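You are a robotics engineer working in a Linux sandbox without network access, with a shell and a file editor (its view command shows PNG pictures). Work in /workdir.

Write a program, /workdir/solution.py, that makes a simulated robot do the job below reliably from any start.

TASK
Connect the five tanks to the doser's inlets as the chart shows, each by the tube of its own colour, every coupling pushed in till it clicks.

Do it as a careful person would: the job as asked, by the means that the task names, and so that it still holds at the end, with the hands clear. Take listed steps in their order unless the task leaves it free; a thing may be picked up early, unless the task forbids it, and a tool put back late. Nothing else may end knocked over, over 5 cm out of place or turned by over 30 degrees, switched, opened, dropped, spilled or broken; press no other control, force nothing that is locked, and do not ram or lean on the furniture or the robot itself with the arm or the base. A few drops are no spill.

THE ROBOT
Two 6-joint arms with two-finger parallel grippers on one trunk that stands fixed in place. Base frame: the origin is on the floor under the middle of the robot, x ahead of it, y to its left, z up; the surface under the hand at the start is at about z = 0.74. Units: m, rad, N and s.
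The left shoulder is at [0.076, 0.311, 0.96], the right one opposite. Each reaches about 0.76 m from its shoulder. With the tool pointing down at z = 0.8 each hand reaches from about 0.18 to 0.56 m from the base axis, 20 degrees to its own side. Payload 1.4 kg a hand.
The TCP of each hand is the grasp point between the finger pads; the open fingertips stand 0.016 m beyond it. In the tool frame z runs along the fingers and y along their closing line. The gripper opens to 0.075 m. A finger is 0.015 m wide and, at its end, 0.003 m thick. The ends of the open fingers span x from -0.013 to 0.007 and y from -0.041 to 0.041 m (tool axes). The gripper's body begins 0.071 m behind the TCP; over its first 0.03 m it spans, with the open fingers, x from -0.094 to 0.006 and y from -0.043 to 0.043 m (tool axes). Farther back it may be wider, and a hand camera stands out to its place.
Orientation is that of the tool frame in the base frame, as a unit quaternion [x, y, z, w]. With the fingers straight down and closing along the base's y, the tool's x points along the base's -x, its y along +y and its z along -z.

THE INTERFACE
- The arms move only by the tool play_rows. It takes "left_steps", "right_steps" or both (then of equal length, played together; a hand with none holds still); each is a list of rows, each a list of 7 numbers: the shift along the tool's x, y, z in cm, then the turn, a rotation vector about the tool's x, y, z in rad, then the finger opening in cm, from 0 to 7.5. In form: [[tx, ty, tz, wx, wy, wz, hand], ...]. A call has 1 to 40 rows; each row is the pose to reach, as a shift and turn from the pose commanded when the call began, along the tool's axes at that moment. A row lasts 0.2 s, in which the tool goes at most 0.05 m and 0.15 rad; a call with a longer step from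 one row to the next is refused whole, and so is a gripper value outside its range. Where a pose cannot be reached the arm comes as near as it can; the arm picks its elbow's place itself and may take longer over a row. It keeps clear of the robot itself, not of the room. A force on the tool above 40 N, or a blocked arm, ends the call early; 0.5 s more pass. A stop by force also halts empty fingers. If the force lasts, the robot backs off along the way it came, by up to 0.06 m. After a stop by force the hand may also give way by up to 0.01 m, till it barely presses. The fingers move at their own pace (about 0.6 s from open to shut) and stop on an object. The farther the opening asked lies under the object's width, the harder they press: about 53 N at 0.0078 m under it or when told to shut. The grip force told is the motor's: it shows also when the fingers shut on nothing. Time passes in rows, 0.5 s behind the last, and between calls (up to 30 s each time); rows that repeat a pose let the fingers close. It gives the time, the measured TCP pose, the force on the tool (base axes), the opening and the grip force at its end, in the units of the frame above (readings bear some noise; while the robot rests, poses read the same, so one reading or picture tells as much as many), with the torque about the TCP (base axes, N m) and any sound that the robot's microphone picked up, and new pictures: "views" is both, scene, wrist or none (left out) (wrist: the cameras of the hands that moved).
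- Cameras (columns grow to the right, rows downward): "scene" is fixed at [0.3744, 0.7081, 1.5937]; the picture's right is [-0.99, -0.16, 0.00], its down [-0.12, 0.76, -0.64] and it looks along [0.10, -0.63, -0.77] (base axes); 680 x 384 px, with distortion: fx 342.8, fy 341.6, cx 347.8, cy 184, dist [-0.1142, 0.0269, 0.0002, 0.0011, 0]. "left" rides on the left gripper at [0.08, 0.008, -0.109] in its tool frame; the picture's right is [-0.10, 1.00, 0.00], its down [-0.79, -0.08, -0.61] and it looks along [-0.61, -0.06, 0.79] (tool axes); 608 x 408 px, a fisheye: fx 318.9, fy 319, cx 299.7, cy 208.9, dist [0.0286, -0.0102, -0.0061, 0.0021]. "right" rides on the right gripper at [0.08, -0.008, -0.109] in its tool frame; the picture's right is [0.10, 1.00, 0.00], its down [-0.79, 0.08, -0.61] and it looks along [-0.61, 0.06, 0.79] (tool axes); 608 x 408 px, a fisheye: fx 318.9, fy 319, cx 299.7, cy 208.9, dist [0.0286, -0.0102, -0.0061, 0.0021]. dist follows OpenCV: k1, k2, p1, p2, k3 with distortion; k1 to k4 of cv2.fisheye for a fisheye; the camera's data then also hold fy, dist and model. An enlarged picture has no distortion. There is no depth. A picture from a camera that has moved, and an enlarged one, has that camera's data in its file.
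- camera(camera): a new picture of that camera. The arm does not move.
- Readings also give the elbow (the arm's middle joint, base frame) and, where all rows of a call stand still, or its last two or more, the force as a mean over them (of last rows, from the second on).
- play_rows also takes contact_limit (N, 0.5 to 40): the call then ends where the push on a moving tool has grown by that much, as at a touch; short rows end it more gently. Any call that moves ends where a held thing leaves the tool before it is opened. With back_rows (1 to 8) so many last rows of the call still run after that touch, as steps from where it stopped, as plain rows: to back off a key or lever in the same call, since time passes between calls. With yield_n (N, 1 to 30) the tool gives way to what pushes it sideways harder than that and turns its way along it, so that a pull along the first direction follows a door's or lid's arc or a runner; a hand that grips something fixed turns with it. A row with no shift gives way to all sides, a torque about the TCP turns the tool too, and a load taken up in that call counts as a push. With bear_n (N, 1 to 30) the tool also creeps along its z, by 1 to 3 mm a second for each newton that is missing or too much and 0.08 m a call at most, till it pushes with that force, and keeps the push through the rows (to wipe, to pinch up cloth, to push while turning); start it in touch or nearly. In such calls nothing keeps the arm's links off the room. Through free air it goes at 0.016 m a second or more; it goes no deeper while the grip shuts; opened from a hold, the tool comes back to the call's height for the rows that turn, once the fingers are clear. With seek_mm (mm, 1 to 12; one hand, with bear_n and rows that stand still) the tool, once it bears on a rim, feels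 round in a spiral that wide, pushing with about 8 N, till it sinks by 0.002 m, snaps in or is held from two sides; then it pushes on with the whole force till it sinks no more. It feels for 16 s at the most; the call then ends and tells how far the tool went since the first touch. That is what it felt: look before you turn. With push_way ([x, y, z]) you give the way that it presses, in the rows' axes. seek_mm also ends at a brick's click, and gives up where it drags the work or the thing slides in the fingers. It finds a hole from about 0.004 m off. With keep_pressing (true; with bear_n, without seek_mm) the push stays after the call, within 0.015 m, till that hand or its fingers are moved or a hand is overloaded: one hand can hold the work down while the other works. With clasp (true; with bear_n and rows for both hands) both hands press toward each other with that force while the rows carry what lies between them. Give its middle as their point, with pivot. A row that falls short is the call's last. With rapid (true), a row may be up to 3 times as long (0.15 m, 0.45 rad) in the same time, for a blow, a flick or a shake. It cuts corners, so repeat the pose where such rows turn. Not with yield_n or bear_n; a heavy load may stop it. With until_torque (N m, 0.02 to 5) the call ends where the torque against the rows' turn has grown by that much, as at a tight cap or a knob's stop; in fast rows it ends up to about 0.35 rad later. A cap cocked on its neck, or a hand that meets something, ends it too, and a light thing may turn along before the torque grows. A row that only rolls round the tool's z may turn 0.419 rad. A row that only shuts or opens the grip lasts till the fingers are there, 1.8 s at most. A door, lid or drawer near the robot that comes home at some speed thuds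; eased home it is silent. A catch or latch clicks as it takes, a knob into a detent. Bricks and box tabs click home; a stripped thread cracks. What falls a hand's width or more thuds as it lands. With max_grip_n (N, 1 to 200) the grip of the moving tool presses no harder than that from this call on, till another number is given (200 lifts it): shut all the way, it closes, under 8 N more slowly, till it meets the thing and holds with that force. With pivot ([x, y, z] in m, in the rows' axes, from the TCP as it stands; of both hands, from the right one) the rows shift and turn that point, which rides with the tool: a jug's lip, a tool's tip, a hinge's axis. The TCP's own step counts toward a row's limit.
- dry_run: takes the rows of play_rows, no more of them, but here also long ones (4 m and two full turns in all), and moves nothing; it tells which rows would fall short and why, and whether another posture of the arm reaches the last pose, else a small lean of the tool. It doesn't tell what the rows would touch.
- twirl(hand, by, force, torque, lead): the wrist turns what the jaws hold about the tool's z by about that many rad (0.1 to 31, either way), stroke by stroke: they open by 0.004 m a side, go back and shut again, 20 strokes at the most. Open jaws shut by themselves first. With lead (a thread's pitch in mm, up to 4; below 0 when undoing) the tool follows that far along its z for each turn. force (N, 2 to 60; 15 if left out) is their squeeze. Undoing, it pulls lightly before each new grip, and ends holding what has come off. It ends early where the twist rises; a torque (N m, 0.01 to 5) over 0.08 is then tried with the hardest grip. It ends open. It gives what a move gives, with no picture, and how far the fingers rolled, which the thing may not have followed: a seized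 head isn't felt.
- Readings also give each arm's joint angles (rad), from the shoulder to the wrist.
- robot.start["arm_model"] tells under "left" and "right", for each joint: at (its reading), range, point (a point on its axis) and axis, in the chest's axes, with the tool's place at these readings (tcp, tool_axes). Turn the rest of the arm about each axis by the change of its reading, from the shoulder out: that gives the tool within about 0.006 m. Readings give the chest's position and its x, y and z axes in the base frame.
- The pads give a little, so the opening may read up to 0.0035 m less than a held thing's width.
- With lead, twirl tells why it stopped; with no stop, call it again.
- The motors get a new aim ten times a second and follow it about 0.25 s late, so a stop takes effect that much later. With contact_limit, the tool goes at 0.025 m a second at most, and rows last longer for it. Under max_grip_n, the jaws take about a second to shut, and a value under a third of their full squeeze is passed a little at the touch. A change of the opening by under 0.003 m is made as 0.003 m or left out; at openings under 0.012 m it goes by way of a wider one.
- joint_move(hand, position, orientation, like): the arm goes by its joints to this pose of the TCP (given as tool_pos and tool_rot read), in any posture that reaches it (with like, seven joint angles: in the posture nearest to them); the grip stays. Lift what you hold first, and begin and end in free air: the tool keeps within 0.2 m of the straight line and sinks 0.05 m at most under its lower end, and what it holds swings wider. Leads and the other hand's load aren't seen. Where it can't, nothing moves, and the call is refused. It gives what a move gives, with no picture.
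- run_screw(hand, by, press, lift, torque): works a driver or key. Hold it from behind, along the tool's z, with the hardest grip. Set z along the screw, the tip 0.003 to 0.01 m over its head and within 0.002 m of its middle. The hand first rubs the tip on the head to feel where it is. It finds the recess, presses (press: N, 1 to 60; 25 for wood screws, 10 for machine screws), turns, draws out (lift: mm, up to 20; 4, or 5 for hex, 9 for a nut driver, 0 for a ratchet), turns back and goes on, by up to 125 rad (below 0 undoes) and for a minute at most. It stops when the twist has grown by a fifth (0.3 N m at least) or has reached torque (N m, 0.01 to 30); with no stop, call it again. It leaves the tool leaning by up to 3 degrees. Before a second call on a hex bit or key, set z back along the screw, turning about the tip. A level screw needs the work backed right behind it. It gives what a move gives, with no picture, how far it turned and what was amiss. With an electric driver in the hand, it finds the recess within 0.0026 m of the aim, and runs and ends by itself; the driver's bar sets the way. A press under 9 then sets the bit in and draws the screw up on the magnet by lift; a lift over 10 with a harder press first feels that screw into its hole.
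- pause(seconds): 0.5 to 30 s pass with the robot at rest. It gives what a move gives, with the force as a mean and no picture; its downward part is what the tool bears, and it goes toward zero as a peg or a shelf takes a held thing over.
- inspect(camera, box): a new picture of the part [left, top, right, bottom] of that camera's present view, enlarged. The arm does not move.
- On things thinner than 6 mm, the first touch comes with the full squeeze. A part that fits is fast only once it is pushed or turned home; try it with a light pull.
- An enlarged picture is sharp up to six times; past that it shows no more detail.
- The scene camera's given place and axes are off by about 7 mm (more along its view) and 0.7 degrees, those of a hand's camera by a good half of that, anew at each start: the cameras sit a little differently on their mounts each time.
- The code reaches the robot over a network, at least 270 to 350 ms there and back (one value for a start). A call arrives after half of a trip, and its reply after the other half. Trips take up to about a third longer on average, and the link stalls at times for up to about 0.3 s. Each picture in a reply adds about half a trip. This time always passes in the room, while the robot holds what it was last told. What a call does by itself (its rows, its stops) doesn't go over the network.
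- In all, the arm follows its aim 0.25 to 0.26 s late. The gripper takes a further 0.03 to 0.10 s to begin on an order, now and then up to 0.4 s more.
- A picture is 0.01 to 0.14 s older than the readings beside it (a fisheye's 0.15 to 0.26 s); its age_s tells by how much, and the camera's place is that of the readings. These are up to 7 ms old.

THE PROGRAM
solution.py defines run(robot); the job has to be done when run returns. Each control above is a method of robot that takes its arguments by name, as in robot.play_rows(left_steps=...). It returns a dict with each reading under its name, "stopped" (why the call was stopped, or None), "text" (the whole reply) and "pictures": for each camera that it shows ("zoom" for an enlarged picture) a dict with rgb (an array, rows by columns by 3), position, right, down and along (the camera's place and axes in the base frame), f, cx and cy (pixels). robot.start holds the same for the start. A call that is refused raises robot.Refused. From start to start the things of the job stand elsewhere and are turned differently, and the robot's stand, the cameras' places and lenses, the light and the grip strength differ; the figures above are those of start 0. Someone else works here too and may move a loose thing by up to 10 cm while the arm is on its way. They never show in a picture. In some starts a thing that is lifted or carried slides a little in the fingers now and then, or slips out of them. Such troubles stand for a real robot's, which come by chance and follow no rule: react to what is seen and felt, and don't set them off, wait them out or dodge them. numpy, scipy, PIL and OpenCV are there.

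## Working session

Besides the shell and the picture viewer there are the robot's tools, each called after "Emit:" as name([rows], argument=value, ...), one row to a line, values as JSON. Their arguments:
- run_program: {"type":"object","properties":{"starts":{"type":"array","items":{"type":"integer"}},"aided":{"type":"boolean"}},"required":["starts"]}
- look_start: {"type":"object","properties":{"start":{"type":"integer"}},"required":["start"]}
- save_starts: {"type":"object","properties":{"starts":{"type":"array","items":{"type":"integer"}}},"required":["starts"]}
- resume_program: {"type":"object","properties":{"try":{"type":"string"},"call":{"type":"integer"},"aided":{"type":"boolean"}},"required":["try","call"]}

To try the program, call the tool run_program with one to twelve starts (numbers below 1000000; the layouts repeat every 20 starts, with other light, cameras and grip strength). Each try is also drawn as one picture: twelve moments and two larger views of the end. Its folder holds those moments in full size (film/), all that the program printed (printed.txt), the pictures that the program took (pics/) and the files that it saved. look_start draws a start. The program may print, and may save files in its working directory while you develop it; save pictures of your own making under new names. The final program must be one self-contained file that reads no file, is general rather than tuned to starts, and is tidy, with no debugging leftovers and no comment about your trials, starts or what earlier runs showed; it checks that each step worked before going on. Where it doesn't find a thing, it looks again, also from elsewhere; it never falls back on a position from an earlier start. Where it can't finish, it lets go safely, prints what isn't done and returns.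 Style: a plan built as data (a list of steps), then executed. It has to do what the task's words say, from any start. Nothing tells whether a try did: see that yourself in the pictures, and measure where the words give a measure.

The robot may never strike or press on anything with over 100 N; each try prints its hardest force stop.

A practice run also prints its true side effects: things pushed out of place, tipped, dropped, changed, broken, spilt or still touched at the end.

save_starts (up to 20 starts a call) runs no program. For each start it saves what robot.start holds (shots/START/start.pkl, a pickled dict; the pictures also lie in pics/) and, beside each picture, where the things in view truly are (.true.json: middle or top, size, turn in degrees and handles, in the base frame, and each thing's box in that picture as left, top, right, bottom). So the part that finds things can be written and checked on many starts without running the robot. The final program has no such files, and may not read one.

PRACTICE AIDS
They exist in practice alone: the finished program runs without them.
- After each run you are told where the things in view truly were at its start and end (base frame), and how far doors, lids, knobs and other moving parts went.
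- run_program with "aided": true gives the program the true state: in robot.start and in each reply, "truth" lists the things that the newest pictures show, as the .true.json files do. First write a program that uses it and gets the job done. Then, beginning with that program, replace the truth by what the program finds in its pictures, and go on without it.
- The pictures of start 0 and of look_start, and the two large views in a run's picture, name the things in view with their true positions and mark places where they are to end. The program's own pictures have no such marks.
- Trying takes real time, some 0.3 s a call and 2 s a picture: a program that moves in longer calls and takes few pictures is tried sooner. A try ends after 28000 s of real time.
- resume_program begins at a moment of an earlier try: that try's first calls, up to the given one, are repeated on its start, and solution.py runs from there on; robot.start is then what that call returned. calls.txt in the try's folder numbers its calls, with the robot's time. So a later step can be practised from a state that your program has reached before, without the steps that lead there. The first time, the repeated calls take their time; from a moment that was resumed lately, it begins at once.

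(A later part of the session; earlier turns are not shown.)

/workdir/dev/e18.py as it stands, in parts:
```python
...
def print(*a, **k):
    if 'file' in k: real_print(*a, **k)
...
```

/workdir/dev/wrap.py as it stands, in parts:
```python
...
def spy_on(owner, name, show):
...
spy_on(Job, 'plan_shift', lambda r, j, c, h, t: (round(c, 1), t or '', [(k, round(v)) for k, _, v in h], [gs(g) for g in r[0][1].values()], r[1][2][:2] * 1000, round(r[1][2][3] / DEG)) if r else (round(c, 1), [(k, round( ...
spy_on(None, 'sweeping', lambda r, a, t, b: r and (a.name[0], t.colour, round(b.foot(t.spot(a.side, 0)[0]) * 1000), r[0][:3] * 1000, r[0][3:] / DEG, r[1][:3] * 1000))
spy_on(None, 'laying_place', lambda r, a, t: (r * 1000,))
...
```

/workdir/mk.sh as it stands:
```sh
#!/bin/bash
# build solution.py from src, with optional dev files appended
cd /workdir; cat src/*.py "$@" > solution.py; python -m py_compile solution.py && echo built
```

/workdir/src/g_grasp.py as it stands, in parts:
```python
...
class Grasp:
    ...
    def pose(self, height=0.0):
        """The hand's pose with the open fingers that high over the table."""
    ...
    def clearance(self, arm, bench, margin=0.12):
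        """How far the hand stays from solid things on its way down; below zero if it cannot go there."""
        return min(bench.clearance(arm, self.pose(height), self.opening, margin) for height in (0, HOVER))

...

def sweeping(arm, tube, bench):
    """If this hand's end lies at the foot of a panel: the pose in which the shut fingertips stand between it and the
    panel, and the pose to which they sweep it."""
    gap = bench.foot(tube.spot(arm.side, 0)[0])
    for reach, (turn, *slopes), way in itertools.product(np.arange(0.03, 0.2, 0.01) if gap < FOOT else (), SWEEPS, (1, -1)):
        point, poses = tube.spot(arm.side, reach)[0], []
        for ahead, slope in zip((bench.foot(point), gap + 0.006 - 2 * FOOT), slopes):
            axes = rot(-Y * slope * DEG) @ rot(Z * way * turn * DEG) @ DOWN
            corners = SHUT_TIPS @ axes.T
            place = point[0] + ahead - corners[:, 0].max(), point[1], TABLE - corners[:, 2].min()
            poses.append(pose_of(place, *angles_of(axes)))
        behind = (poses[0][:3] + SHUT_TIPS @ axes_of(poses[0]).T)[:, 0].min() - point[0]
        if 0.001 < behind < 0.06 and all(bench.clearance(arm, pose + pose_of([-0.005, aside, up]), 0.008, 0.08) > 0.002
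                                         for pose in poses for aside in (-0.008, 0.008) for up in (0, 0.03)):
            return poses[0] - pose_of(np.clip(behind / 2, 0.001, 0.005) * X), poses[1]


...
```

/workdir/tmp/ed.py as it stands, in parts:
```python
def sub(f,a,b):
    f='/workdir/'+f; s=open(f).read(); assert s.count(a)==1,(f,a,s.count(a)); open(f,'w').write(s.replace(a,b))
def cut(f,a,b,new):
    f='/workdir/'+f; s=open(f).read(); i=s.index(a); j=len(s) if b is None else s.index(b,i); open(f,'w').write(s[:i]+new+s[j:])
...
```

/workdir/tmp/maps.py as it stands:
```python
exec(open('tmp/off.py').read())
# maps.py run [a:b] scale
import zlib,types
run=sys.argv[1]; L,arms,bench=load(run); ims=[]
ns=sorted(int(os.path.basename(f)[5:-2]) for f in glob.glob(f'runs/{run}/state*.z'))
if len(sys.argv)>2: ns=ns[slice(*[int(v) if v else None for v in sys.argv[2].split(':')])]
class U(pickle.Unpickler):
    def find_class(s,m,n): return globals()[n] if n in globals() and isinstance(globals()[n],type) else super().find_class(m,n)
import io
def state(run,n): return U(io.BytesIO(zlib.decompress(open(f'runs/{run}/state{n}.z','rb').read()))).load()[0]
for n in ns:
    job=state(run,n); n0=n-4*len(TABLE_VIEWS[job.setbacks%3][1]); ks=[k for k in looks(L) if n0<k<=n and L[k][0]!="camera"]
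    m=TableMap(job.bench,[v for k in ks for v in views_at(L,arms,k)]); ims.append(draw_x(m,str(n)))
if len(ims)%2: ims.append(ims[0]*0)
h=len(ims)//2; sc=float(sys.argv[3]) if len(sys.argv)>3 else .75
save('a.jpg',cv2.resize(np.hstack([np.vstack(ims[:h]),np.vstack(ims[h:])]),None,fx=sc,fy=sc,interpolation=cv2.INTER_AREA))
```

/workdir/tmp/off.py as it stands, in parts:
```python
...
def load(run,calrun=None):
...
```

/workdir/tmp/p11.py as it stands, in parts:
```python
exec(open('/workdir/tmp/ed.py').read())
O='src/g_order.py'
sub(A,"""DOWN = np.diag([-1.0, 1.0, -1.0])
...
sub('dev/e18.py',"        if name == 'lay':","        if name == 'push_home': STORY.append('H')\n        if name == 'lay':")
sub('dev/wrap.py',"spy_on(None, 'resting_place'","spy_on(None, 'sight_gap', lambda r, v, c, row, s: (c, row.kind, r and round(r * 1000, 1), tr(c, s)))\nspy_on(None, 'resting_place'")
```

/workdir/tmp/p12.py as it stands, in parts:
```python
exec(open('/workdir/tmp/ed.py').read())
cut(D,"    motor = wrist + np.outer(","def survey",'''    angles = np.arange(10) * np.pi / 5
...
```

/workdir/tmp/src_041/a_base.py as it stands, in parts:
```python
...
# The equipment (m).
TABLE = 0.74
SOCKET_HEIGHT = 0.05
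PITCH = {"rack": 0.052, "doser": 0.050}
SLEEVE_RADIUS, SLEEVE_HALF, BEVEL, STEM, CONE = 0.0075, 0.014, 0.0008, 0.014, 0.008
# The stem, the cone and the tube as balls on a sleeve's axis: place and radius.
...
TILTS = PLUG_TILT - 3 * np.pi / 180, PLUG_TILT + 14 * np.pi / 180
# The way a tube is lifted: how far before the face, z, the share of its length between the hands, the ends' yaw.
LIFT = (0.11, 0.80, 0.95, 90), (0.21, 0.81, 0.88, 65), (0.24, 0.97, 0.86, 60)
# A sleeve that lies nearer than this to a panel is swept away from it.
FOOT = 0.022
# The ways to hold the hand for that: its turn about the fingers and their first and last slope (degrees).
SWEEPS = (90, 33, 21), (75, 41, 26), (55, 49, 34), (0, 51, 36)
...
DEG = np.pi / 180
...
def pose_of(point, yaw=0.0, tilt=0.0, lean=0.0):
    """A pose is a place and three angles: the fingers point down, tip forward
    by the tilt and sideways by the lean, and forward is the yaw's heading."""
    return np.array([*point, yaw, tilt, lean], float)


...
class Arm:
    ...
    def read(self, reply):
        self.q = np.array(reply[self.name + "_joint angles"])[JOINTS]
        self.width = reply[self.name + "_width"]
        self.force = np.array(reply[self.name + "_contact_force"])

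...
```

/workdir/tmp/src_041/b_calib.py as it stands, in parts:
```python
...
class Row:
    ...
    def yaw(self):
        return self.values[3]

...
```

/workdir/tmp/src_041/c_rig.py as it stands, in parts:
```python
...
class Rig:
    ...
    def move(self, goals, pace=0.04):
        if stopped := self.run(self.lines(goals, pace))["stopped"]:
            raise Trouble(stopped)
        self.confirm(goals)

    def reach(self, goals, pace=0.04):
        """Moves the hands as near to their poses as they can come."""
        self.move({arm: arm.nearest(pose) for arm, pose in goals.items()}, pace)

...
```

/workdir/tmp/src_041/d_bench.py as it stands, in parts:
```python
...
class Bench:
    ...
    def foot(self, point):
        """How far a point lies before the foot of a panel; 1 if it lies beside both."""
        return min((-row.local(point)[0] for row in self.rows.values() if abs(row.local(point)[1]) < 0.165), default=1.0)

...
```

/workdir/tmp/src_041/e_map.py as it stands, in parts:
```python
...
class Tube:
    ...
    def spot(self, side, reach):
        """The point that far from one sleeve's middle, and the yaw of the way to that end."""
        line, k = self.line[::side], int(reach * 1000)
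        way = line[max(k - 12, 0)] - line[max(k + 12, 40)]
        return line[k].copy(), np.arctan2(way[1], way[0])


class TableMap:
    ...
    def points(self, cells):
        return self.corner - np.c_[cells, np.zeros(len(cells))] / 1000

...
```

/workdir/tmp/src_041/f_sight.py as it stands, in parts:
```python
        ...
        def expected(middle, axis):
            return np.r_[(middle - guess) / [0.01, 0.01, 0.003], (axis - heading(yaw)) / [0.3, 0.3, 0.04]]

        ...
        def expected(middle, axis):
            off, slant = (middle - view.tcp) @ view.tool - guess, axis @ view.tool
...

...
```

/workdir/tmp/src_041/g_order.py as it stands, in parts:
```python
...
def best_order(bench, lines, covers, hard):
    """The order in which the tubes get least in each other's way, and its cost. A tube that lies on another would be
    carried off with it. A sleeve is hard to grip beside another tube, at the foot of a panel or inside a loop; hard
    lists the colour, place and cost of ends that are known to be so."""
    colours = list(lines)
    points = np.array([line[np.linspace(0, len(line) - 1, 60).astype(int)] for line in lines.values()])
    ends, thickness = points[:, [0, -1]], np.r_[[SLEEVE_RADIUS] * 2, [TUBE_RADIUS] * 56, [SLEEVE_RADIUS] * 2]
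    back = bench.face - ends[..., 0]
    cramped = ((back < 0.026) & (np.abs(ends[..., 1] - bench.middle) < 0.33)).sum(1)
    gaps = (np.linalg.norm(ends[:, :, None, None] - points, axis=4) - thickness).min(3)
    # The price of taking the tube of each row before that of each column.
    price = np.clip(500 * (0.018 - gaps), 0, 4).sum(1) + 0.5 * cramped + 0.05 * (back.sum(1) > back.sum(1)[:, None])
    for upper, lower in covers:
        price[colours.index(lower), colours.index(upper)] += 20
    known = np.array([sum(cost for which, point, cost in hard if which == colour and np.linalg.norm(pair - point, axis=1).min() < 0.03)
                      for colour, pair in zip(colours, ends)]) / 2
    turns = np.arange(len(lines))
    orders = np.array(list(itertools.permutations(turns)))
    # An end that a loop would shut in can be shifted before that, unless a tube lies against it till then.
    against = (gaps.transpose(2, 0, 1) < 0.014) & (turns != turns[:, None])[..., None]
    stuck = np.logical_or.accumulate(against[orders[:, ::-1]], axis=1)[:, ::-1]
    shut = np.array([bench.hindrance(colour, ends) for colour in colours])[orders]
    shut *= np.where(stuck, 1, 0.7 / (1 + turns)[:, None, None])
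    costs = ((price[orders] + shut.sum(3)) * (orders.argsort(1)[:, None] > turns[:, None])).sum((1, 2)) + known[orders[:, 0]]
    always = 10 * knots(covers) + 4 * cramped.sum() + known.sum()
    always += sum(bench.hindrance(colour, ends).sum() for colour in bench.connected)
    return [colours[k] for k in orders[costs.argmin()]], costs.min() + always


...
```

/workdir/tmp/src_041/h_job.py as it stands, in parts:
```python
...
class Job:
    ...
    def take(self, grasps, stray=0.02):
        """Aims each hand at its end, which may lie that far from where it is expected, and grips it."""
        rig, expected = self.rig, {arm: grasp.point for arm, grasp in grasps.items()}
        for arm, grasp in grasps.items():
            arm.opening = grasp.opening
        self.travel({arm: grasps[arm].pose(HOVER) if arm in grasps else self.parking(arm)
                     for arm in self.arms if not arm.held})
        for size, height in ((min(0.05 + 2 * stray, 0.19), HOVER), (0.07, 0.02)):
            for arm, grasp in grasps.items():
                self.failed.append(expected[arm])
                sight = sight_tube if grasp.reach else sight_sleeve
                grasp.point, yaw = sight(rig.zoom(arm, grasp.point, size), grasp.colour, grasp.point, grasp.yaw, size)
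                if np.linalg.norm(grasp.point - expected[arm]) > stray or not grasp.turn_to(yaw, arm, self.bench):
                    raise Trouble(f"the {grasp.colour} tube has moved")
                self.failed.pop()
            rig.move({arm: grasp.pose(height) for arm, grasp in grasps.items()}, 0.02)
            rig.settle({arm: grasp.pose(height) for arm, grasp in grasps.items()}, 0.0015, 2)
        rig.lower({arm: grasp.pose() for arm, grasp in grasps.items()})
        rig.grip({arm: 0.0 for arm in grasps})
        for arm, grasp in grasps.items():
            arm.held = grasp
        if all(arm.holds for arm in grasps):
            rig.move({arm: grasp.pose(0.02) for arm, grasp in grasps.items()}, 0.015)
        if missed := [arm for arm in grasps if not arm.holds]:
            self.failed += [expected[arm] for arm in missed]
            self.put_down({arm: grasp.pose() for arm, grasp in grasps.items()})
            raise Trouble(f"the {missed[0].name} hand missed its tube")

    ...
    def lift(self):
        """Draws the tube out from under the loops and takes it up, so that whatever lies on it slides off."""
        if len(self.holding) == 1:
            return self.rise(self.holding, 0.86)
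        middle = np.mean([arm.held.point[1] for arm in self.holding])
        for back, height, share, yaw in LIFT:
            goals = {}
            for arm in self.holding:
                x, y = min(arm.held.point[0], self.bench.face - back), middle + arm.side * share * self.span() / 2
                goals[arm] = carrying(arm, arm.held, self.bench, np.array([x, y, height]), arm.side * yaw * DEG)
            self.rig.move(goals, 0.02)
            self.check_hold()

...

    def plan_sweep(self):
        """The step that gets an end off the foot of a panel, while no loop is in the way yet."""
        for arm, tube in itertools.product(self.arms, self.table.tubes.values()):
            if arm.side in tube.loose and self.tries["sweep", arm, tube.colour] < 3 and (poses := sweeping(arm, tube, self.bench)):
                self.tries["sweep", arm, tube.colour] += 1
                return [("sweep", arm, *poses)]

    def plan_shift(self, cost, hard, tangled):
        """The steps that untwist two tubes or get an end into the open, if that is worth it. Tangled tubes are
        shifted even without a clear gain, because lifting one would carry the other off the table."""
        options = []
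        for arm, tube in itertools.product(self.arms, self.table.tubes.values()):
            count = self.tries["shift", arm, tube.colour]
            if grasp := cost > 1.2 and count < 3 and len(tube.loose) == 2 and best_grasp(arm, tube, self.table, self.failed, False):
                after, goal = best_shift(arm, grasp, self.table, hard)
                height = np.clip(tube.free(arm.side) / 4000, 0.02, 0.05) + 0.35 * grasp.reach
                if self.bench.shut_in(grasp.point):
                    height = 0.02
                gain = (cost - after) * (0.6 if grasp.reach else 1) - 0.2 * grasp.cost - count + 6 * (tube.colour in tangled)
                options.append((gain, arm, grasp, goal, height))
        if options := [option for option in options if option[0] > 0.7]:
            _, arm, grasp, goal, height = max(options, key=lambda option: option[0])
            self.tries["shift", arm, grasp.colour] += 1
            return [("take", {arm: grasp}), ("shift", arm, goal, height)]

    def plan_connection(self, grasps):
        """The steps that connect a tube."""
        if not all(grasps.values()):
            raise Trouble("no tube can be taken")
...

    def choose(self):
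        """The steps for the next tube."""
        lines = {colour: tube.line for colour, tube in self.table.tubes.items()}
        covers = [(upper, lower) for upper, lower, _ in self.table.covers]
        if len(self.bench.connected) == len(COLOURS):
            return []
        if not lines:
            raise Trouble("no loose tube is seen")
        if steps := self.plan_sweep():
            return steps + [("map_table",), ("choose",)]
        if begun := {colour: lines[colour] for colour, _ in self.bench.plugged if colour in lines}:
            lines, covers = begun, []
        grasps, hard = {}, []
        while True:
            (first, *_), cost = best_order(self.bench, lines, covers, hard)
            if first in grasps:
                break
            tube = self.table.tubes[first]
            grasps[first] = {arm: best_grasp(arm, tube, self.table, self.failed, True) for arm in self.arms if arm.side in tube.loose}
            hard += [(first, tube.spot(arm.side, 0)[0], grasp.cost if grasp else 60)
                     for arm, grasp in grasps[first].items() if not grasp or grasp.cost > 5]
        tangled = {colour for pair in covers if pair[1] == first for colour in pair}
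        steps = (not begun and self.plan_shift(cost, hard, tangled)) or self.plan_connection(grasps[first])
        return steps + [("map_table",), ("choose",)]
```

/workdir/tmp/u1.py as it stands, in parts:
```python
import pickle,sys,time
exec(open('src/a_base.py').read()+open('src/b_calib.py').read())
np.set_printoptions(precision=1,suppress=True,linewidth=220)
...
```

```bash
cd /workdir; cat > tmp/p1.py <<'EOF'
exec(open('/workdir/tmp/ed.py').read())
sub('src/a_base.py','''# The way a tube is lifted: how far before the face, z, the share of its length between the hands, the ends' yaw.
LIFT = (0.11, 0.80, 0.95, 90), (0.21, 0.81, 0.88, 65), (0.24, 0.97, 0.86, 60)
# A sleeve that lies nearer than this to a panel is swept away from it.
FOOT = 0.022
''','''# The way a tube is lifted, and then drawn out from under the loops, taut enough to pass over the other tubes: how far
# before the face, z, the share of its length between the hands, and the ends' yaw.
LIFT = (0.07, 0.785, 0.975, 90), (0.11, 0.845, 0.975, 90)
DRAW = (0.22, 0.855, 0.965, 80), (0.24, 0.97, 0.86, 60)
# How near to a panel a sleeve must lie to be swept away from it, and how far from it it is to lie then: in any case,
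# and if it cannot be gripped.
FOOT, CRAMPED = (0.022, 0.044), (0.07, 0.09)
''')
sub('src/g_grasp.py','''def sweeping(arm, tube, bench):''','''def sweeping(arm, tube, bench, near, far):''')
sub('src/g_grasp.py','''if gap < FOOT else ()''','''if gap < near else ()''')
sub('src/g_grasp.py','''zip((bench.foot(point), gap + 0.006 - 2 * FOOT), slopes)''','''zip((min(bench.foot(point), 0.025), gap + 0.006 - far), slopes)''')
sub('src/h_job.py','''        """Draws the tube out from under the loops and takes it up, so that whatever lies on it slides off."""''','''        """Takes the tube up and draws it out from under the loops."""''')
sub('src/h_job.py','''        for back, height, share, yaw in LIFT:''','''        for back, height, share, yaw in LIFT + DRAW * bool(self.bench.plugged):''')
cut('src/h_job.py','''    def plan_sweep(self):''','''    def plan_shift(''','''    def plan_sweep(self, ends, gaps):
        """The step that gets one of these ends away from the foot of a panel."""
        for arm, tube in ends:
            if self.tries["sweep", arm, tube.colour, gaps] < 3 and (poses := sweeping(arm, tube, self.bench, *gaps)):
                self.tries["sweep", arm, tube.colour, gaps] += 1
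                return [("sweep", arm, *poses)]

''')
sub('src/h_job.py','''        if steps := self.plan_sweep():
''','''        ends = [(arm, tube) for arm in self.arms for tube in self.table.tubes.values() if arm.side in tube.loose]
        if steps := self.plan_sweep(ends, FOOT):
''')
sub('src/h_job.py','''        steps = (not begun and self.plan_shift(cost, hard, tangled)) or self.plan_connection(grasps[first])
''','''        stuck = [(arm, tube) for arm, tube in ends if tube.colour in grasps and not grasps[tube.colour][arm]]
        steps = (self.plan_sweep(stuck, CRAMPED) or (not begun and self.plan_shift(cost, hard, tangled))
                 or self.plan_connection(grasps[first]))
''')
sub('src/h_job.py','''        if all(arm.holds for arm in grasps):
            rig.move({arm: grasp.pose(0.02) for arm, grasp in grasps.items()}, 0.015)
        if missed := [arm for arm in grasps if not arm.holds]:
            self.failed += [expected[arm] for arm in missed]
''','''        if all(arm.width > 0.001 for arm in grasps):
            rig.move({arm: grasp.pose(0.02) for arm, grasp in grasps.items()}, 0.015)
        if missed := [arm for arm in grasps if not arm.holds]:
            self.failed += [expected[arm] for arm in missed]
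            for grasp in grasps.values():
                grasp.point[0] = max(grasp.point[0], self.bench.face - EDGE + 0.04)
            rig.reach({arm: grasp.pose(0.02) for arm, grasp in grasps.items()}, 0.015)
''')
sub('src/a_base.py','''TABLE = 0.74
''','''TABLE = 0.74
# How far before the panels' faces the table ends.
EDGE = 0.22
''')
sub('src/g_order.py','''    for upper, lower in covers:
        price[''','''    # A tube on the brink of the table might be pushed off while another is handled.
    brink = np.clip((bench.face - points[..., 0] + 2 * thickness - EDGE + 0.008).max(1) / 0.004, 0, 4)
    price += brink
    for upper, lower in covers:
        price[''')
sub('dev/wrap.py',"spy_on(None, 'sweeping', lambda r, a, t, b: r and","spy_on(None, 'sweeping', lambda r, a, t, b, *_: r and")
EOF
python tmp/p1.py; cat > tmp/w17.py <<'EOF'
exec(open('tmp/off.py').read())
import zlib,io
class U(pickle.Unpickler):
    def find_class(s,m,n): return globals()[n] if n in globals() and isinstance(globals()[n],type) else super().find_class(m,n)
for a in sys.argv[1:]:
    run,ns,c,s=a.split(':')
    for n in ns.split(','):
        job=U(io.BytesIO(zlib.decompress(open(f'runs/{run}/state{n}.z','rb').read()))).load()[0]
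        arm=job.arms[s=='R']; b=job.bench; t=job.table.tubes[c]; t0=time.time(); r=sweeping(arm,t,b,*CRAMPED)
        print(run,n,t.spot(arm.side,0)[0]*1000,r and (r[0][:3]*1000,r[0][3:]/DEG,r[1][:3]*1000),round(time.time()-t0,1))
EOF
python tmp/w17.py 041_start181:550,588,626,734,840:red:R; ls runs/038_start121/state*; cat src/c_rig.py
```

```text
041_start181 550 [430.9  20.8 745. ] (array([421.7, 179.2, 753.6]), array([-0., 51.,  0.]), array([345.1, 179.2, 755.6])) 0.4
041_start181 588 [422.9  60.9 745. ] (array([415.5, 178.7, 753.6]), array([-0., 51.,  0.]), array([347. , 178.7, 755.6])) 0.3
041_start181 626 [422.9  61.5 745. ] (array([415.1, 179.8, 753.6]), array([-0., 51.,  0.]), array([346.6, 179.8, 755.6])) 0.3
041_start181 734 [425.9  59.2 745. ] (array([417.3, 178.4, 753.6]), array([-0., 51.,  0.]), array([345.7, 178.4, 755.6])) 0.3
041_start181 840 [423.9  62.2 745. ] (array([416.3, 180.4, 753.6]), array([-0., 51.,  0.]), array([346.8, 180.4, 755.6])) 0.3
runs/038_start121/state122.z
runs/038_start121/state225.z
runs/038_start121/state25.z
runs/038_start121/state260.z
runs/038_start121/state296.z
runs/038_start121/state400.z
runs/038_start121/state438.z
runs/038_start121/state474.z
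runs/038_start121/state57.z
runs/038_start121/state580.z
runs/038_start121/state685.z
runs/038_start121/state713.z
runs/038_start121/state722.z
runs/038_start121/state755.z
runs/038_start121/state768.z
runs/038_start121/state796.z
runs/038_start121/state805.z
runs/038_start121/state818.z
runs/038_start121/state846.z
runs/038_start121/state855.z
runs/038_start121/state868.z
runs/038_start121/state896.z
runs/038_start121/state905.z
runs/038_start121/state91.z
runs/038_start121/state918.z
runs/038_start121/state946.z


# ------------------------------------------------------------------ motion

class Rig:
    """The robot's controls, in terms of true poses."""

    def __init__(self, robot):
        self.robot = robot
        self.arms = [Arm(name, robot.start) for name in ("left", "right")]

    def other(self, arm):
        return self.arms[arm is self.arms[0]]

    def call(self, control, **arguments):
        try:
            reply = getattr(self.robot, control)(**arguments)
        except self.robot.Refused as refusal:
            raise Trouble(f"a call was refused: {refusal}")
        if "clock" in reply:
            for arm in self.arms:
                arm.read(reply)
        return reply

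    def play(self, paths, **options):
        """Runs each arm through its list of joint commands."""
        for arm, path in paths.items():
            place, tool = arm.chain(arm.command)[:2]
            options[arm.name + "_steps"] = [
                np.r_[100 * (goal - place) @ tool, rotvec(tool.T @ axes), 100 * arm.opening].tolist()
                for goal, axes, _, _ in map(arm.chain, path)]
        reply = self.call("play_rows", **options)
        short = "out of reach" in reply["text"]
        for arm, path in paths.items():
            arm.command = path[-1]
        # A stop sets the commanded pose of both hands back to the measured one.
        for arm in self.arms if reply["stopped"] else paths if short else []:
            arm.command, arm.sure = arm.q.copy(), False
        if short:
            self.confirm(paths)
            raise Trouble("a pose was out of reach")
        return reply

    def confirm(self, arms):
        """Rows count from the commanded pose, which a stop leaves only roughly known; this sets it anew."""
        for arm in arms:
            if not arm.sure:
                place, tool = arm.chain(arm.command)[:2]
                with suppress(Trouble):
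                    self.call("joint_move", hand=arm.name, position=place.tolist(), like=np.insert(arm.command, 2, 0).tolist(),
                              orientation=Rotation.from_matrix(tool).as_quat().tolist())
                    arm.sure = True

    def run(self, paths, **options):
        """The same for paths of any length, with rows put in between where a step is too long."""
        paths, parts = {arm: np.array([arm.command, *np.clip(path, *arm.range.T)]) for arm, path in paths.items()}, 1
        for arm, path in paths.items():
            tools = [arm.chain(q)[:2] for q in path]
            parts = np.maximum(parts, [np.ceil(max(np.linalg.norm(b[0] - a[0]) / 0.045, np.linalg.norm(rotvec(a[1].T @ b[1])) / 0.135))
                                       for a, b in itertools.pairwise(tools)]).astype(int)
        paths = {arm: np.concatenate([np.linspace(*path[k:k + 2], count + 1)[1:] for k, count in enumerate(parts)])
                 for arm, path in paths.items()}
        for first in range(0, parts.sum(), 40):
            reply = self.play({arm: path[first:first + 40] for arm, path in paths.items()}, **options)
            if reply["stopped"]:
                break
        return reply

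    def move(self, goals, pace=0.04):
        if stopped := self.run(self.lines(goals, pace))["stopped"]:
            raise Trouble(stopped)
        self.confirm(goals)

    def reach(self, goals, pace=0.04):
        """Moves the hands as near to their poses as they can come."""
        self.move({arm: arm.nearest(pose) for arm, pose in goals.items()}, pace)

    def lower(self, poses):
        """Brings the hands down to poses at the table, the last stretch one at a time and by touch."""
        self.move({arm: pose + pose_of(0.006 * Z) for arm, pose in poses.items()}, 0.007)
        for arm, pose in poses.items():
            for limit in (6, 10):
                self.run(self.lines({arm: pose - pose_of(0.014 * Z)}, 0.0025), contact_limit=limit)
                if arm.pose()[2] < pose[2] + 0.003:
                    break

    def lines(self, goals, pace):
        """The commands that move the hands together on straight lines, leading each joint by its friction."""
        starts = {arm: arm.pose(arm.command) for arm in goals}
        changes = [goal - starts[arm] for arm, goal in goals.items()]
        count = 1 + int(max(max(np.linalg.norm(c[:3]) / pace, np.abs(c[3:]).sum() / (3 * pace)) for c in changes))
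        paths = {}
        for arm, goal in goals.items():
            path = [arm.q]
            for pose in np.linspace(starts[arm], goal, count + 1)[1:]:
                if (q := arm.solve(pose, path[-1])) is None:
                    if (q := arm.solve(goal)) is None:
                        raise Trouble(f"the {arm.name} hand cannot reach {goal[:3].round(2)}")
                    path = np.linspace(arm.q, q, count + 1)
                    break
                path.append(q)
            lead = 0.7 * FRICTION * np.clip(np.diff(path, axis=0) / 0.003, -1, 1)
            paths[arm] = path[1:] + lead
        return paths

    def settle(self, goals, tolerance=0.001, tries=4):
        """Works the hands to their poses against the joints' friction."""
        for _ in range(tries):
            paths = {}
            for arm, pose in goals.items():
                goal, off = arm.solve(pose, arm.q), pose - arm.pose()
                if goal is not None and max(np.linalg.norm(off[:3]), 0.07 * np.abs(off[3:]).max()) > tolerance:
                    way = np.sign(goal - arm.q)
                    command = goal + way * np.maximum((arm.command - arm.q) * way, 0.7 * FRICTION)
                    command = np.where(np.abs(goal - arm.q) < 0.0015, arm.command, command)
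                    paths[arm] = [command] * 2
            if not paths:
                return
            self.run(paths)

    def grip(self, openings):
        for arm, opening in openings.items():
            arm.opening = opening
        self.run({arm: [arm.command] * 4 for arm in openings})

    def look(self, arms):
        reply = self.run({arm: [arm.command] for arm in arms}, views="wrist")
        return [View(arm, reply["pictures"][arm.name]) for arm in arms]

    def zoom(self, arm, point, size):
        """An enlarged view, that wide at the point."""
        view = View(arm, arm.lens)
        limit = np.array(view.raw.shape[1::-1])
        half = min(size / 2 / np.linalg.norm(point - view.eye) * view.focal[0], limit[1] / 2 - 1)
        middle = np.clip(view.project(point), half, limit - half)
        box = np.r_[middle - half, middle + half].astype(int).tolist()
        return View(arm, self.call("inspect", camera=arm.name, box=box)["pictures"]["zoom"])
```

```bash
cd /workdir; cat > tmp/p1.py <<'EOF'
exec(open('/workdir/tmp/ed.py').read())
sub('src/g_grasp.py','''np.arange(0.03, 0.2, 0.01) if gap < near else ()''','''np.r_[0, 0.03:0.2:0.01] if gap < near else ()''')
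sub('src/g_grasp.py','''        if 0.001 < behind < 0.06 and all(bench.clearance(arm, pose + pose_of([-0.005, aside, up]), 0.008, 0.08) > 0.002
                                         for pose in poses for aside in (-0.008, 0.008) for up in (0, 0.03)):
''','''        if behind > (0.001 if reach else 0.013) and all(
                bench.clearance(arm, pose + pose_of([-0.005, aside, up]), 0.008, 0.08) > 0.002
                for pose in poses for aside in (-0.008, 0.008) for up in (0, 0.03)):
''')
sub('src/g_grasp.py','min(bench.foot(point), 0.025)','min(bench.foot(point), 0.03)')
EOF
python tmp/p1.py; python tmp/w17.py 041_start181:550,588,626,734,840:red:R 038_start121:400,438,474,580,685:red:R
```

```text
041_start181 550 [430.9  20.8 745. ] (array([434.7,  20.8, 754.3]), array([-43.1,  33.4,  38.2]), array([357.5,  20.8, 756.1])) 0.1
041_start181 588 [422.9  60.9 745. ] (array([420.5, 178.7, 753.6]), array([-0., 51.,  0.]), array([347. , 178.7, 755.6])) 0.3
041_start181 626 [422.9  61.5 745. ] (array([420.1, 179.8, 753.6]), array([-0., 51.,  0.]), array([346.6, 179.8, 755.6])) 0.3
041_start181 734 [425.9  59.2 745. ] (array([422.3, 178.4, 753.6]), array([-0., 51.,  0.]), array([345.7, 178.4, 755.6])) 0.3
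041_start181 840 [423.9  62.2 745. ] (array([421.3, 180.4, 753.6]), array([-0., 51.,  0.]), array([346.8, 180.4, 755.6])) 0.3
038_start121 400 [442.9 -12.7 745. ] (array([433.8,  15.5, 754.3]), array([-43.1,  33.4,  38.2]), array([349.1,  15.5, 756.1])) 0.1
038_start121 438 [441.7 -10.5 745. ] (array([433.8,  17.5, 754.3]), array([-43.1,  33.4,  38.2]), array([348.2,  17.5, 756.1])) 0.1
038_start121 474 [432.9  33.  745. ] (array([433.8,  33. , 754.3]), array([-43.1,  33.4,  38.2]), array([356.6,  33. , 756.1])) 0.0
038_start121 580 [433.2  25.6 745. ] (array([433. , 191.7, 753.6]), array([-0., 51.,  0.]), array([350.7, 191.7, 755.6])) 0.5
038_start121 685 [431.5  25.7 745. ] (array([430.4, 182.9, 753.6]), array([-0., 51.,  0.]), array([347.3, 182.9, 755.6])) 0.4
```

```bash
cd /workdir; ./mk.sh dev/wrap.py dev/e18.py; python tmp/w12.py 041_start140:25 041_start135:293,444 2>&1 | tail -5
```

```text
built
041_start140 25 pbgyr 15.1 shift gL r0 c2.3 3s
041_start135 293 bgpr 0.4 lift bL r0 c1.1 bR r0 c0.0 0s
041_start135 444 br 0.3 lift bL r0 c0.0 bR r0 c0.0 0s
```

Emit:
run_program(starts=[200,215,201,218,206,205])

```text
start 200: the program ran to its end; ended at 1077 s after 650 calls; force stops 0; side effects: none; picture: runs/042_start200/film.png
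truly, at the start (base frame, m): green tube middle [0.478, -0.095, 0.743]; green coupling middle [0.483, 0.198, 0.747], turned -1.0 degrees; green coupling middle [0.471, -0.388, 0.747], turned -1.0 degrees; yellow tube middle [0.446, 0.011, 0.744]; yellow coupling middle [0.467, 0.302, 0.747], turned -2.0 degrees; yellow coupling middle [0.407, -0.279, 0.747], turned -6.0 degrees; blue tube middle [0.382, -0.088, 0.743]; blue coupling middle [0.33, 0.195, 0.747], turned 24.0 degrees; blue coupling middle [0.388, -0.38, 0.747], turned 3.0 degrees; red tube middle [0.438, -0.001, 0.743]; red coupling middle [0.409, 0.287, 0.747], turned -1.0 degrees; red coupling middle [0.454, -0.287, 0.747], turned -10.0 degrees; purple tube middle [0.382, 0.16, 0.744]; purple coupling middle [0.421, 0.45, 0.747], turned -7.0 degrees; purple coupling middle [0.348, -0.13, 0.747], turned -4.0 degrees
truly, at the end (base frame, m): green tube middle [0.376, 0.128, 0.765]; green coupling middle [0.494, 0.319, 0.79], turned -90.0 degrees; green coupling middle [0.494, -0.065, 0.79], turned 90.0 degrees; yellow tube middle [0.358, 0.125, 0.763]; yellow coupling middle [0.494, 0.267, 0.79], turned -90.0 degrees; yellow coupling middle [0.494, -0.015, 0.79], turned 91.0 degrees; blue tube middle [0.374, 0.023, 0.765]; blue coupling middle [0.494, 0.215, 0.79], turned -90.0 degrees; blue coupling middle [0.494, -0.165, 0.79], turned 90.0 degrees; red tube middle [0.373, -0.023, 0.769]; red coupling middle [0.494, 0.163, 0.79], turned -90.0 degrees; red coupling middle [0.494, -0.215, 0.79], turned 90.0 degrees; purple tube middle [0.353, 0.001, 0.758]; purple coupling middle [0.494, 0.111, 0.79], turned -90.0 degrees; purple coupling middle [0.494, -0.115, 0.79], turned 90.0 degrees
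5 650 sg sy p P P sr b P P g P P y P P [507 take: the red coupling is not seen where it was] r P P

start 215: the program ran to its end; ended at 1059 s after 644 calls; force stops 0; side effects: none; picture: runs/042_start215/film.png
truly, at the start (base frame, m): green tube middle [0.416, 0.171, 0.745]; green coupling middle [0.389, 0.462, 0.747], turned 9.0 degrees; green coupling middle [0.403, -0.12, 0.748], turned -7.0 degrees; yellow tube middle [0.402, 0.063, 0.747]; yellow coupling middle [0.423, 0.353, 0.747], turned 1.0 degrees; yellow coupling middle [0.337, -0.22, 0.747], turned -17.0 degrees; blue tube middle [0.319, 0.147, 0.743]; blue coupling middle [0.323, 0.44, 0.747], turned -1.0 degrees; blue coupling middle [0.314, -0.146, 0.747], turned -1.0 degrees; red tube middle [0.441, 0.232, 0.743]; red coupling middle [0.458, 0.524, 0.747], turned -4.0 degrees; red coupling middle [0.421, -0.06, 0.747], turned -3.0 degrees; purple tube middle [0.362, 0.254, 0.743]; purple coupling middle [0.359, 0.547, 0.747], turned 1.0 degrees; purple coupling middle [0.361, -0.04, 0.747], turned -2.0 degrees; filter column middle [0.388, -0.629, 0.782], turned -180.0 degrees
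truly, at the end (base frame, m): green tube middle [0.375, 0.274, 0.767]; green coupling middle [0.494, 0.469, 0.79], turned -90.0 degrees; green coupling middle [0.494, 0.085, 0.79], turned 90.0 degrees; yellow tube middle [0.358, 0.272, 0.76]; yellow coupling middle [0.494, 0.417, 0.79], turned -90.0 degrees; yellow coupling middle [0.494, 0.135, 0.79], turned 91.0 degrees; blue tube middle [0.373, 0.177, 0.767]; blue coupling middle [0.494, 0.365, 0.79], turned -90.0 degrees; blue coupling middle [0.494, -0.015, 0.79], turned 89.0 degrees; red tube middle [0.373, 0.126, 0.769]; red coupling middle [0.494, 0.313, 0.79], turned -89.0 degrees; red coupling middle [0.494, -0.065, 0.79], turned 90.0 degrees; purple tube middle [0.352, 0.153, 0.759]; purple coupling middle [0.494, 0.261, 0.79], turned -90.0 degrees; purple coupling middle [0.494, 0.035, 0.79], turned 90.0 degrees; filter column middle [0.388, -0.629, 0.782], turned -180.0 degrees
5 644 sy sy sg p P P y P P sr b P P g P P r P P

start 201: the program ran to its end; ended at 1852 s after 1126 calls; force stops 0; side effects: none; picture: runs/042_start201/film.png
truly, at the start (base frame, m): green tube middle [0.412, 0.091, 0.75]; green coupling middle [0.446, 0.379, 0.747], turned -174.0 degrees; green coupling middle [0.337, -0.192, 0.747], turned 162.0 degrees; yellow tube middle [0.387, 0.153, 0.744]; yellow coupling middle [0.38, 0.441, 0.752], turned -11.0 degrees; yellow coupling middle [0.406, -0.138, 0.747], turned 0.0 degrees; blue tube middle [0.275, 0.147, 0.743]; blue coupling middle [0.276, 0.441, 0.747], turned 0.0 degrees; blue coupling middle [0.274, -0.146, 0.747], turned 0.0 degrees; red tube middle [0.409, 0.236, 0.744]; red coupling middle [0.431, 0.528, 0.748], turned -10.0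 degrees; red coupling middle [0.418, -0.057, 0.747], turned 5.0 degrees; purple tube middle [0.388, 0.318, 0.744]; purple coupling middle [0.373, 0.61, 0.748], turned 1.0 degrees; purple coupling middle [0.436, 0.032, 0.748], turned 20.0 degrees; filter column middle [0.338, -0.629, 0.782], turned -180.0 degrees
truly, at the end (base frame, m): green tube middle [0.326, 0.279, 0.761]; green coupling middle [0.444, 0.469, 0.79], turned -89.0 degrees; green coupling middle [0.444, 0.085, 0.79], turned 89.0 degrees; yellow tube middle [0.308, 0.273, 0.763]; yellow coupling middle [0.444, 0.417, 0.79], turned -90.0 degrees; yellow coupling middle [0.444, 0.135, 0.79], turned 90.0 degrees; blue tube middle [0.322, 0.175, 0.769]; blue coupling middle [0.444, 0.365, 0.79], turned -90.0 degrees; blue coupling middle [0.444, -0.015, 0.79], turned 90.0 degrees; red tube middle [0.324, 0.126, 0.768]; red coupling middle [0.444, 0.313, 0.79], turned -90.0 degrees; red coupling middle [0.444, -0.065, 0.79], turned 90.0 degrees; purple tube middle [0.305, 0.144, 0.758]; purple coupling middle [0.443, 0.261, 0.79], turned -90.0 degrees; purple coupling middle [0.444, 0.035, 0.79], turned 90.0 degrees; filter column middle [0.338, -0.629, 0.782], turned -180.0 degrees
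5 1126 Wl Wl sy Wl Wr [168 take: the left hand missed its tube] sp [241 take: the right hand missed its tube] sg sp sp sg sg sg g P P p P P sy [721 take: the right hand missed its tube] y P P Wr sr r P P b P P

start 218: the program ran to its end; ended at 1209 s after 723 calls; force stops 1, the hardest at 40 N; side effects: none; picture: runs/042_start218/film.png
truly, at the start (base frame, m): green tube middle [0.393, 0.029, 0.744]; green coupling middle [0.377, 0.32, 0.747], turned 4.0 degrees; green coupling middle [0.429, -0.261, 0.747], turned 11.0 degrees; yellow tube middle [0.474, 0.096, 0.743]; yellow coupling middle [0.469, 0.388, 0.747], turned 1.0 degrees; yellow coupling middle [0.479, -0.198, 0.747], turned 1.0 degrees; blue tube middle [0.328, 0.065, 0.743]; blue coupling middle [0.325, 0.358, 0.747], turned 1.0 degrees; blue coupling middle [0.33, -0.228, 0.747], turned 0.0 degrees; red tube middle [0.413, 0.141, 0.748]; red coupling middle [0.313, 0.415, 0.747], turned 31.0 degrees; red coupling middle [0.492, -0.141, 0.747], turned 18.0 degrees; purple tube middle [0.39, 0.287, 0.743]; purple coupling middle [0.43, 0.577, 0.747], turned -7.0 degrees; purple coupling middle [0.353, -0.004, 0.747], turned -8.0 degrees; filter column middle [0.388, -0.679, 0.782], turned -180.0 degrees
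truly, at the end (base frame, m): green tube middle [0.376, 0.228, 0.765]; green coupling middle [0.494, 0.419, 0.79], turned -90.0 degrees; green coupling middle [0.494, 0.035, 0.79], turned 90.0 degrees; yellow tube middle [0.358, 0.225, 0.76]; yellow coupling middle [0.494, 0.367, 0.79], turned -90.0 degrees; yellow coupling middle [0.494, 0.085, 0.79], turned 91.0 degrees; blue tube middle [0.375, 0.124, 0.762]; blue coupling middle [0.494, 0.315, 0.79], turned -89.0 degrees; blue coupling middle [0.494, -0.065, 0.79], turned 90.0 degrees; red tube middle [0.376, 0.073, 0.765]; red coupling middle [0.494, 0.263, 0.79], turned 90.0 degrees; red coupling middle [0.494, -0.115, 0.79], turned -90.0 degrees; purple tube middle [0.351, 0.099, 0.762]; purple coupling middle [0.494, 0.211, 0.79], turned -90.0 degrees; purple coupling middle [0.494, -0.015, 0.79], turned 91.0 degrees; filter column middle [0.388, -0.679, 0.782], turned -180.0 degrees
5 723 Wr sp sr sp sp sp r P P sg b P P y P P g P P p P P

start 206: the program ran to its end; ended at 1115 s after 716 calls; force stops 1, the hardest at 40 N; side effects: none; picture: runs/042_start206/film.png
truly, at the start (base frame, m): green tube middle [0.402, -0.026, 0.743]; green coupling middle [0.446, 0.262, 0.748], turned -11.0 degrees; green coupling middle [0.383, -0.318, 0.747], turned -4.0 degrees; yellow tube middle [0.432, 0.151, 0.743]; yellow coupling middle [0.426, 0.442, 0.747], turned -1.0 degrees; yellow coupling middle [0.418, -0.14, 0.747], turned -3.0 degrees; blue tube middle [0.268, 0.133, 0.743]; blue coupling middle [0.273, 0.426, 0.747], turned -1.0 degrees; blue coupling middle [0.263, -0.16, 0.747], turned -1.0 degrees; red tube middle [0.397, 0.021, 0.745]; red coupling middle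 [0.376, 0.308, 0.747], turned -8.0 degrees; red coupling middle [0.463, -0.263, 0.747], turned 10.0 degrees; purple tube middle [0.313, 0.12, 0.743]; purple coupling middle [0.316, 0.413, 0.747], turned 0.0 degrees; purple coupling middle [0.312, -0.173, 0.747], turned 0.0 degrees; filter column middle [0.338, -0.729, 0.782], turned -180.0 degrees
truly, at the end (base frame, m): green tube middle [0.326, 0.177, 0.762]; green coupling middle [0.444, 0.369, 0.79], turned -89.0 degrees; green coupling middle [0.444, -0.015, 0.79], turned 90.0 degrees; yellow tube middle [0.308, 0.169, 0.761]; yellow coupling middle [0.444, 0.317, 0.79], turned -90.0 degrees; yellow coupling middle [0.444, 0.035, 0.79], turned 90.0 degrees; blue tube middle [0.324, 0.075, 0.765]; blue coupling middle [0.444, 0.265, 0.79], turned -90.0 degrees; blue coupling middle [0.444, -0.115, 0.79], turned 90.0 degrees; red tube middle [0.323, 0.026, 0.77]; red coupling middle [0.444, 0.213, 0.79], turned -90.0 degrees; red coupling middle [0.444, -0.165, 0.79], turned 91.0 degrees; purple tube middle [0.301, 0.047, 0.761]; purple coupling middle [0.444, 0.161, 0.79], turned -90.0 degrees; purple coupling middle [0.444, -0.065, 0.79], turned 91.0 degrees; filter column middle [0.338, -0.729, 0.782], turned -180.0 degrees
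5 716 Wl sr sg sr sr sy sy g P P y P P b P P p P P r P P

start 205: the program ran to its end; ended at 823 s after 516 calls; force stops 0; side effects: none; picture: runs/042_start205/film.png
truly, at the start (base frame, m): green tube middle [0.351, 0.08, 0.743]; green coupling middle [0.337, 0.373, 0.747], turned 0.0 degrees; green coupling middle [0.366, -0.213, 0.747], turned 3.0 degrees; yellow tube middle [0.41, 0.154, 0.743]; yellow coupling middle [0.402, 0.447, 0.747], turned 2.0 degrees; yellow coupling middle [0.418, -0.139, 0.747], turned 2.0 degrees; blue tube middle [0.274, 0.134, 0.743]; blue coupling middle [0.278, 0.427, 0.747], turned -1.0 degrees; blue coupling middle [0.268, -0.159, 0.747], turned -1.0 degrees; red tube middle [0.365, 0.186, 0.743]; red coupling middle [0.348, 0.479, 0.747], turned 3.0 degrees; red coupling middle [0.378, -0.107, 0.747], turned 3.0 degrees; purple tube middle [0.316, 0.164, 0.743]; purple coupling middle [0.314, 0.457, 0.747], turned 0.0 degrees; purple coupling middle [0.318, -0.129, 0.747], turned 0.0 degrees; filter column middle [0.338, -0.679, 0.782], turned -180.0 degrees
truly, at the end (base frame, m): green tube middle [0.326, 0.227, 0.764]; green coupling middle [0.444, 0.419, 0.79], turned -90.0 degrees; green coupling middle [0.444, 0.035, 0.79], turned 90.0 degrees; yellow tube middle [0.307, 0.224, 0.762]; yellow coupling middle [0.444, 0.367, 0.79], turned -90.0 degrees; yellow coupling middle [0.444, 0.085, 0.79], turned 91.0 degrees; blue tube middle [0.323, 0.125, 0.769]; blue coupling middle [0.444, 0.315, 0.79], turned -89.0 degrees; blue coupling middle [0.444, -0.065, 0.79], turned 91.0 degrees; red tube middle [0.324, 0.074, 0.768]; red coupling middle [0.444, 0.263, 0.79], turned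 -90.0 degrees; red coupling middle [0.444, -0.115, 0.79], turned 90.0 degrees; purple tube middle [0.303, 0.102, 0.759]; purple coupling middle [0.444, 0.211, 0.79], turned -90.0 degrees; purple coupling middle [0.444, -0.015, 0.79], turned 90.0 degrees; filter column middle [0.338, -0.679, 0.782], turned -180.0 degrees
5 516 sy p P P g P P y P P r P P b P P
```

```bash
cd /workdir; python tmp/w16.py 042; grep -E "plan_|END|sweeping|!!" runs/042_start201/dev.txt | cut -c1-200; grep -E "!!" runs/042_start2{00,15,18,06,05}/dev.txt | grep -v "snap\|click" | cut -c1-220; python tmp/maps.py 042_start201 0:20 0.7
```

```text
042_start200 b173/173/119 b174/174/114 r103/106/49 r103/106/49 r104/106/50
042_start201 b179/193/183 b176/193/183 b177/192/184 b179/193/183 b179/195/183
042_start205 b175/194/191 b176/195/190 b175/196/191 b175/195/191 b175/197/191
042_start206 b179/200/196 b180/201/196 b179/199/196 p139/154/145 r105/112/103
042_start215 b183/199/191 b184/198/190 b184/198/192 g108/108/50 r73/84/84
042_start218 r192/192/11 b184/184/172 p73/159/159 p72/160/160 p72/160/160
[25] sweeping l green 9 [444.2 347.6 755.1] [ 90.  -0. -33.] [412.9 347.6 756. ]
[49] sweeping l green 13 [440.9 347.8 755.1] [ 90.  -0. -33.] [409.5 347.8 756. ]
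[73] plan_shift 88.9  [] ['yellow [366 358] yaw 77 reach 9  t0 l-10 o18 c3.2'] [406.4 468.6] 86
[104] sweeping l green 18 [440.1 378.7 755.1] [ 90.  -0. -33.] [409.8 378.7 756. ]
[128] sweeping r purple 15 [439.9  65.7 755.1] [ 90.  -0. -33.] [399.5  65.7 756. ]
[148] plan_shift 86.4  [('green', 7)] ['green [423 214] yaw 76 reach 17 F t0 l10 o12 c6.5'] [354.6 217.1] -80
[168] END the left hand missed its tube
[183] plan_shift 108.0  [] ['purple [414  38] yaw -71 reach 0 F t0 l-18 o22 c11.8'] [413.5 -13.5] 90
[222] plan_shift 17.7  [('green', 6)] ['red [391  81] yaw -87 reach 8 F t0 l-10 o12 c12.9'] [373.   66.4] 74
[241] END the right hand missed its tube
[257] plan_shift 24.1  [('green', 6)] ['green [420 195] yaw 71 reach 18 F t0 l10 o18 c4.9'] [368.2 198. ] -82
[293] plan_shift 30.0  [('green', 13)] ['purple [421 -13] yaw -80 reach 0 F t0 l-18 o25 c1.3'] [344.2 -15.3] 80
[330] plan_shift 67.1 {'purple', 'green'} [] ['purple [348  14] yaw -100 reach 4 F t0 l-0 o20 c1.9'] [407.4  10.2] 96
[368] plan_shift 34.0  [('green', 18)] ['green [361 132] yaw 71 reach 25  t0 l-0 o14 c4.7'] [331.9 136.6] 78
[406] plan_shift 33.5  [('green', 17)] ['green [ 319 -202] yaw -85 reach 0  t0 l0 o33 c0.0'] [ 316.3 -249.2] -92
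[442] plan_shift 32.3  [('green', 13)] ['green [ 318 -247] yaw -93 reach 0  t0 l0 o33 c0.0'] [ 322.4 -294.3] -94
[477] plan_shift 30.0 [('green', 12)]
[477] plan_connection ['green [421 275] yaw 71 reach 0 F t0 l18 o22 c12.0', 'green [ 324 -295] yaw -96 reach 0  t0 l0 o33 c0.0'] yr yr gr pr gy gy gy py gp
[557] !! ['heard: snap']
[565] !! ['heard: snap']
[582] plan_shift 13.8 []
[582] plan_connection ['purple [371 560] yaw 91 reach 0  t47 l0 o33 c-0.3', 'purple [414 -20] yaw -81 reach 0 F t0 l-10 o22 c3.1'] yr yr pr py yr pr
[639] !! ['heard: snap', 'stopped in row 11 (left hand): the arm was blocked; the commanded pose is now the measured one']
[648] !! ['heard: snap']
[666] plan_shift 36.7  [('yellow', 12), ('yellow', 11)] ['yellow [411 548] yaw 93 reach 0  t0 l-0 o22 c12.5'] [381.8 542.2] 118
[703] plan_shift 27.3  [('yellow', 17)] ['yellow [379  15] yaw -90 reach 5 F t0 l-18 o12 c16.6'] [377.  -17.3] 100
[721] END the right hand missed its tube
[732] plan_shift 12.1 []
[732] plan_connection ['yellow [396 544] yaw 103 reach 0  t0 l-0 o23 c0.3', 'yellow [363 -32] yaw -99 reach 0 F t0 l-18 o27 c1.3'] yr yr yr yr
[816] !! ['heard: snap']
[824] !! ['heard: snap']
[837] sweeping r red 44 [407.5 179.5 753.6] [-0. 51.  0.] [343.6 179.5 755.6]
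[859] plan_shift 27.4  [('red', 15)] ['red [373  65] yaw -60 reach 6 F t0 l-10 o22 c5.3'] [371.1  18.2] 108
[892] plan_shift 0.4 []
[892] plan_connection ['red [421 545] yaw 75 reach 0  t0 l-0 o33 c0.0', 'red [395 -32] yaw -76 reach 0 F t0 l-18 o27 c2.3'] 
[977] !! ['heard: snap']
[986] !! ['heard: snap']
[999] plan_shift 0.0 []
[999] plan_connection ['blue [277 439] yaw 90 reach 0  t0 l-0 o33 c0.0', 'blue [ 273 -142] yaw -89 reach 0 F t0 l-0 o33 c0.4'] 
[1085] !! ['heard: snap']
[1093] !! ['heard: snap']
```

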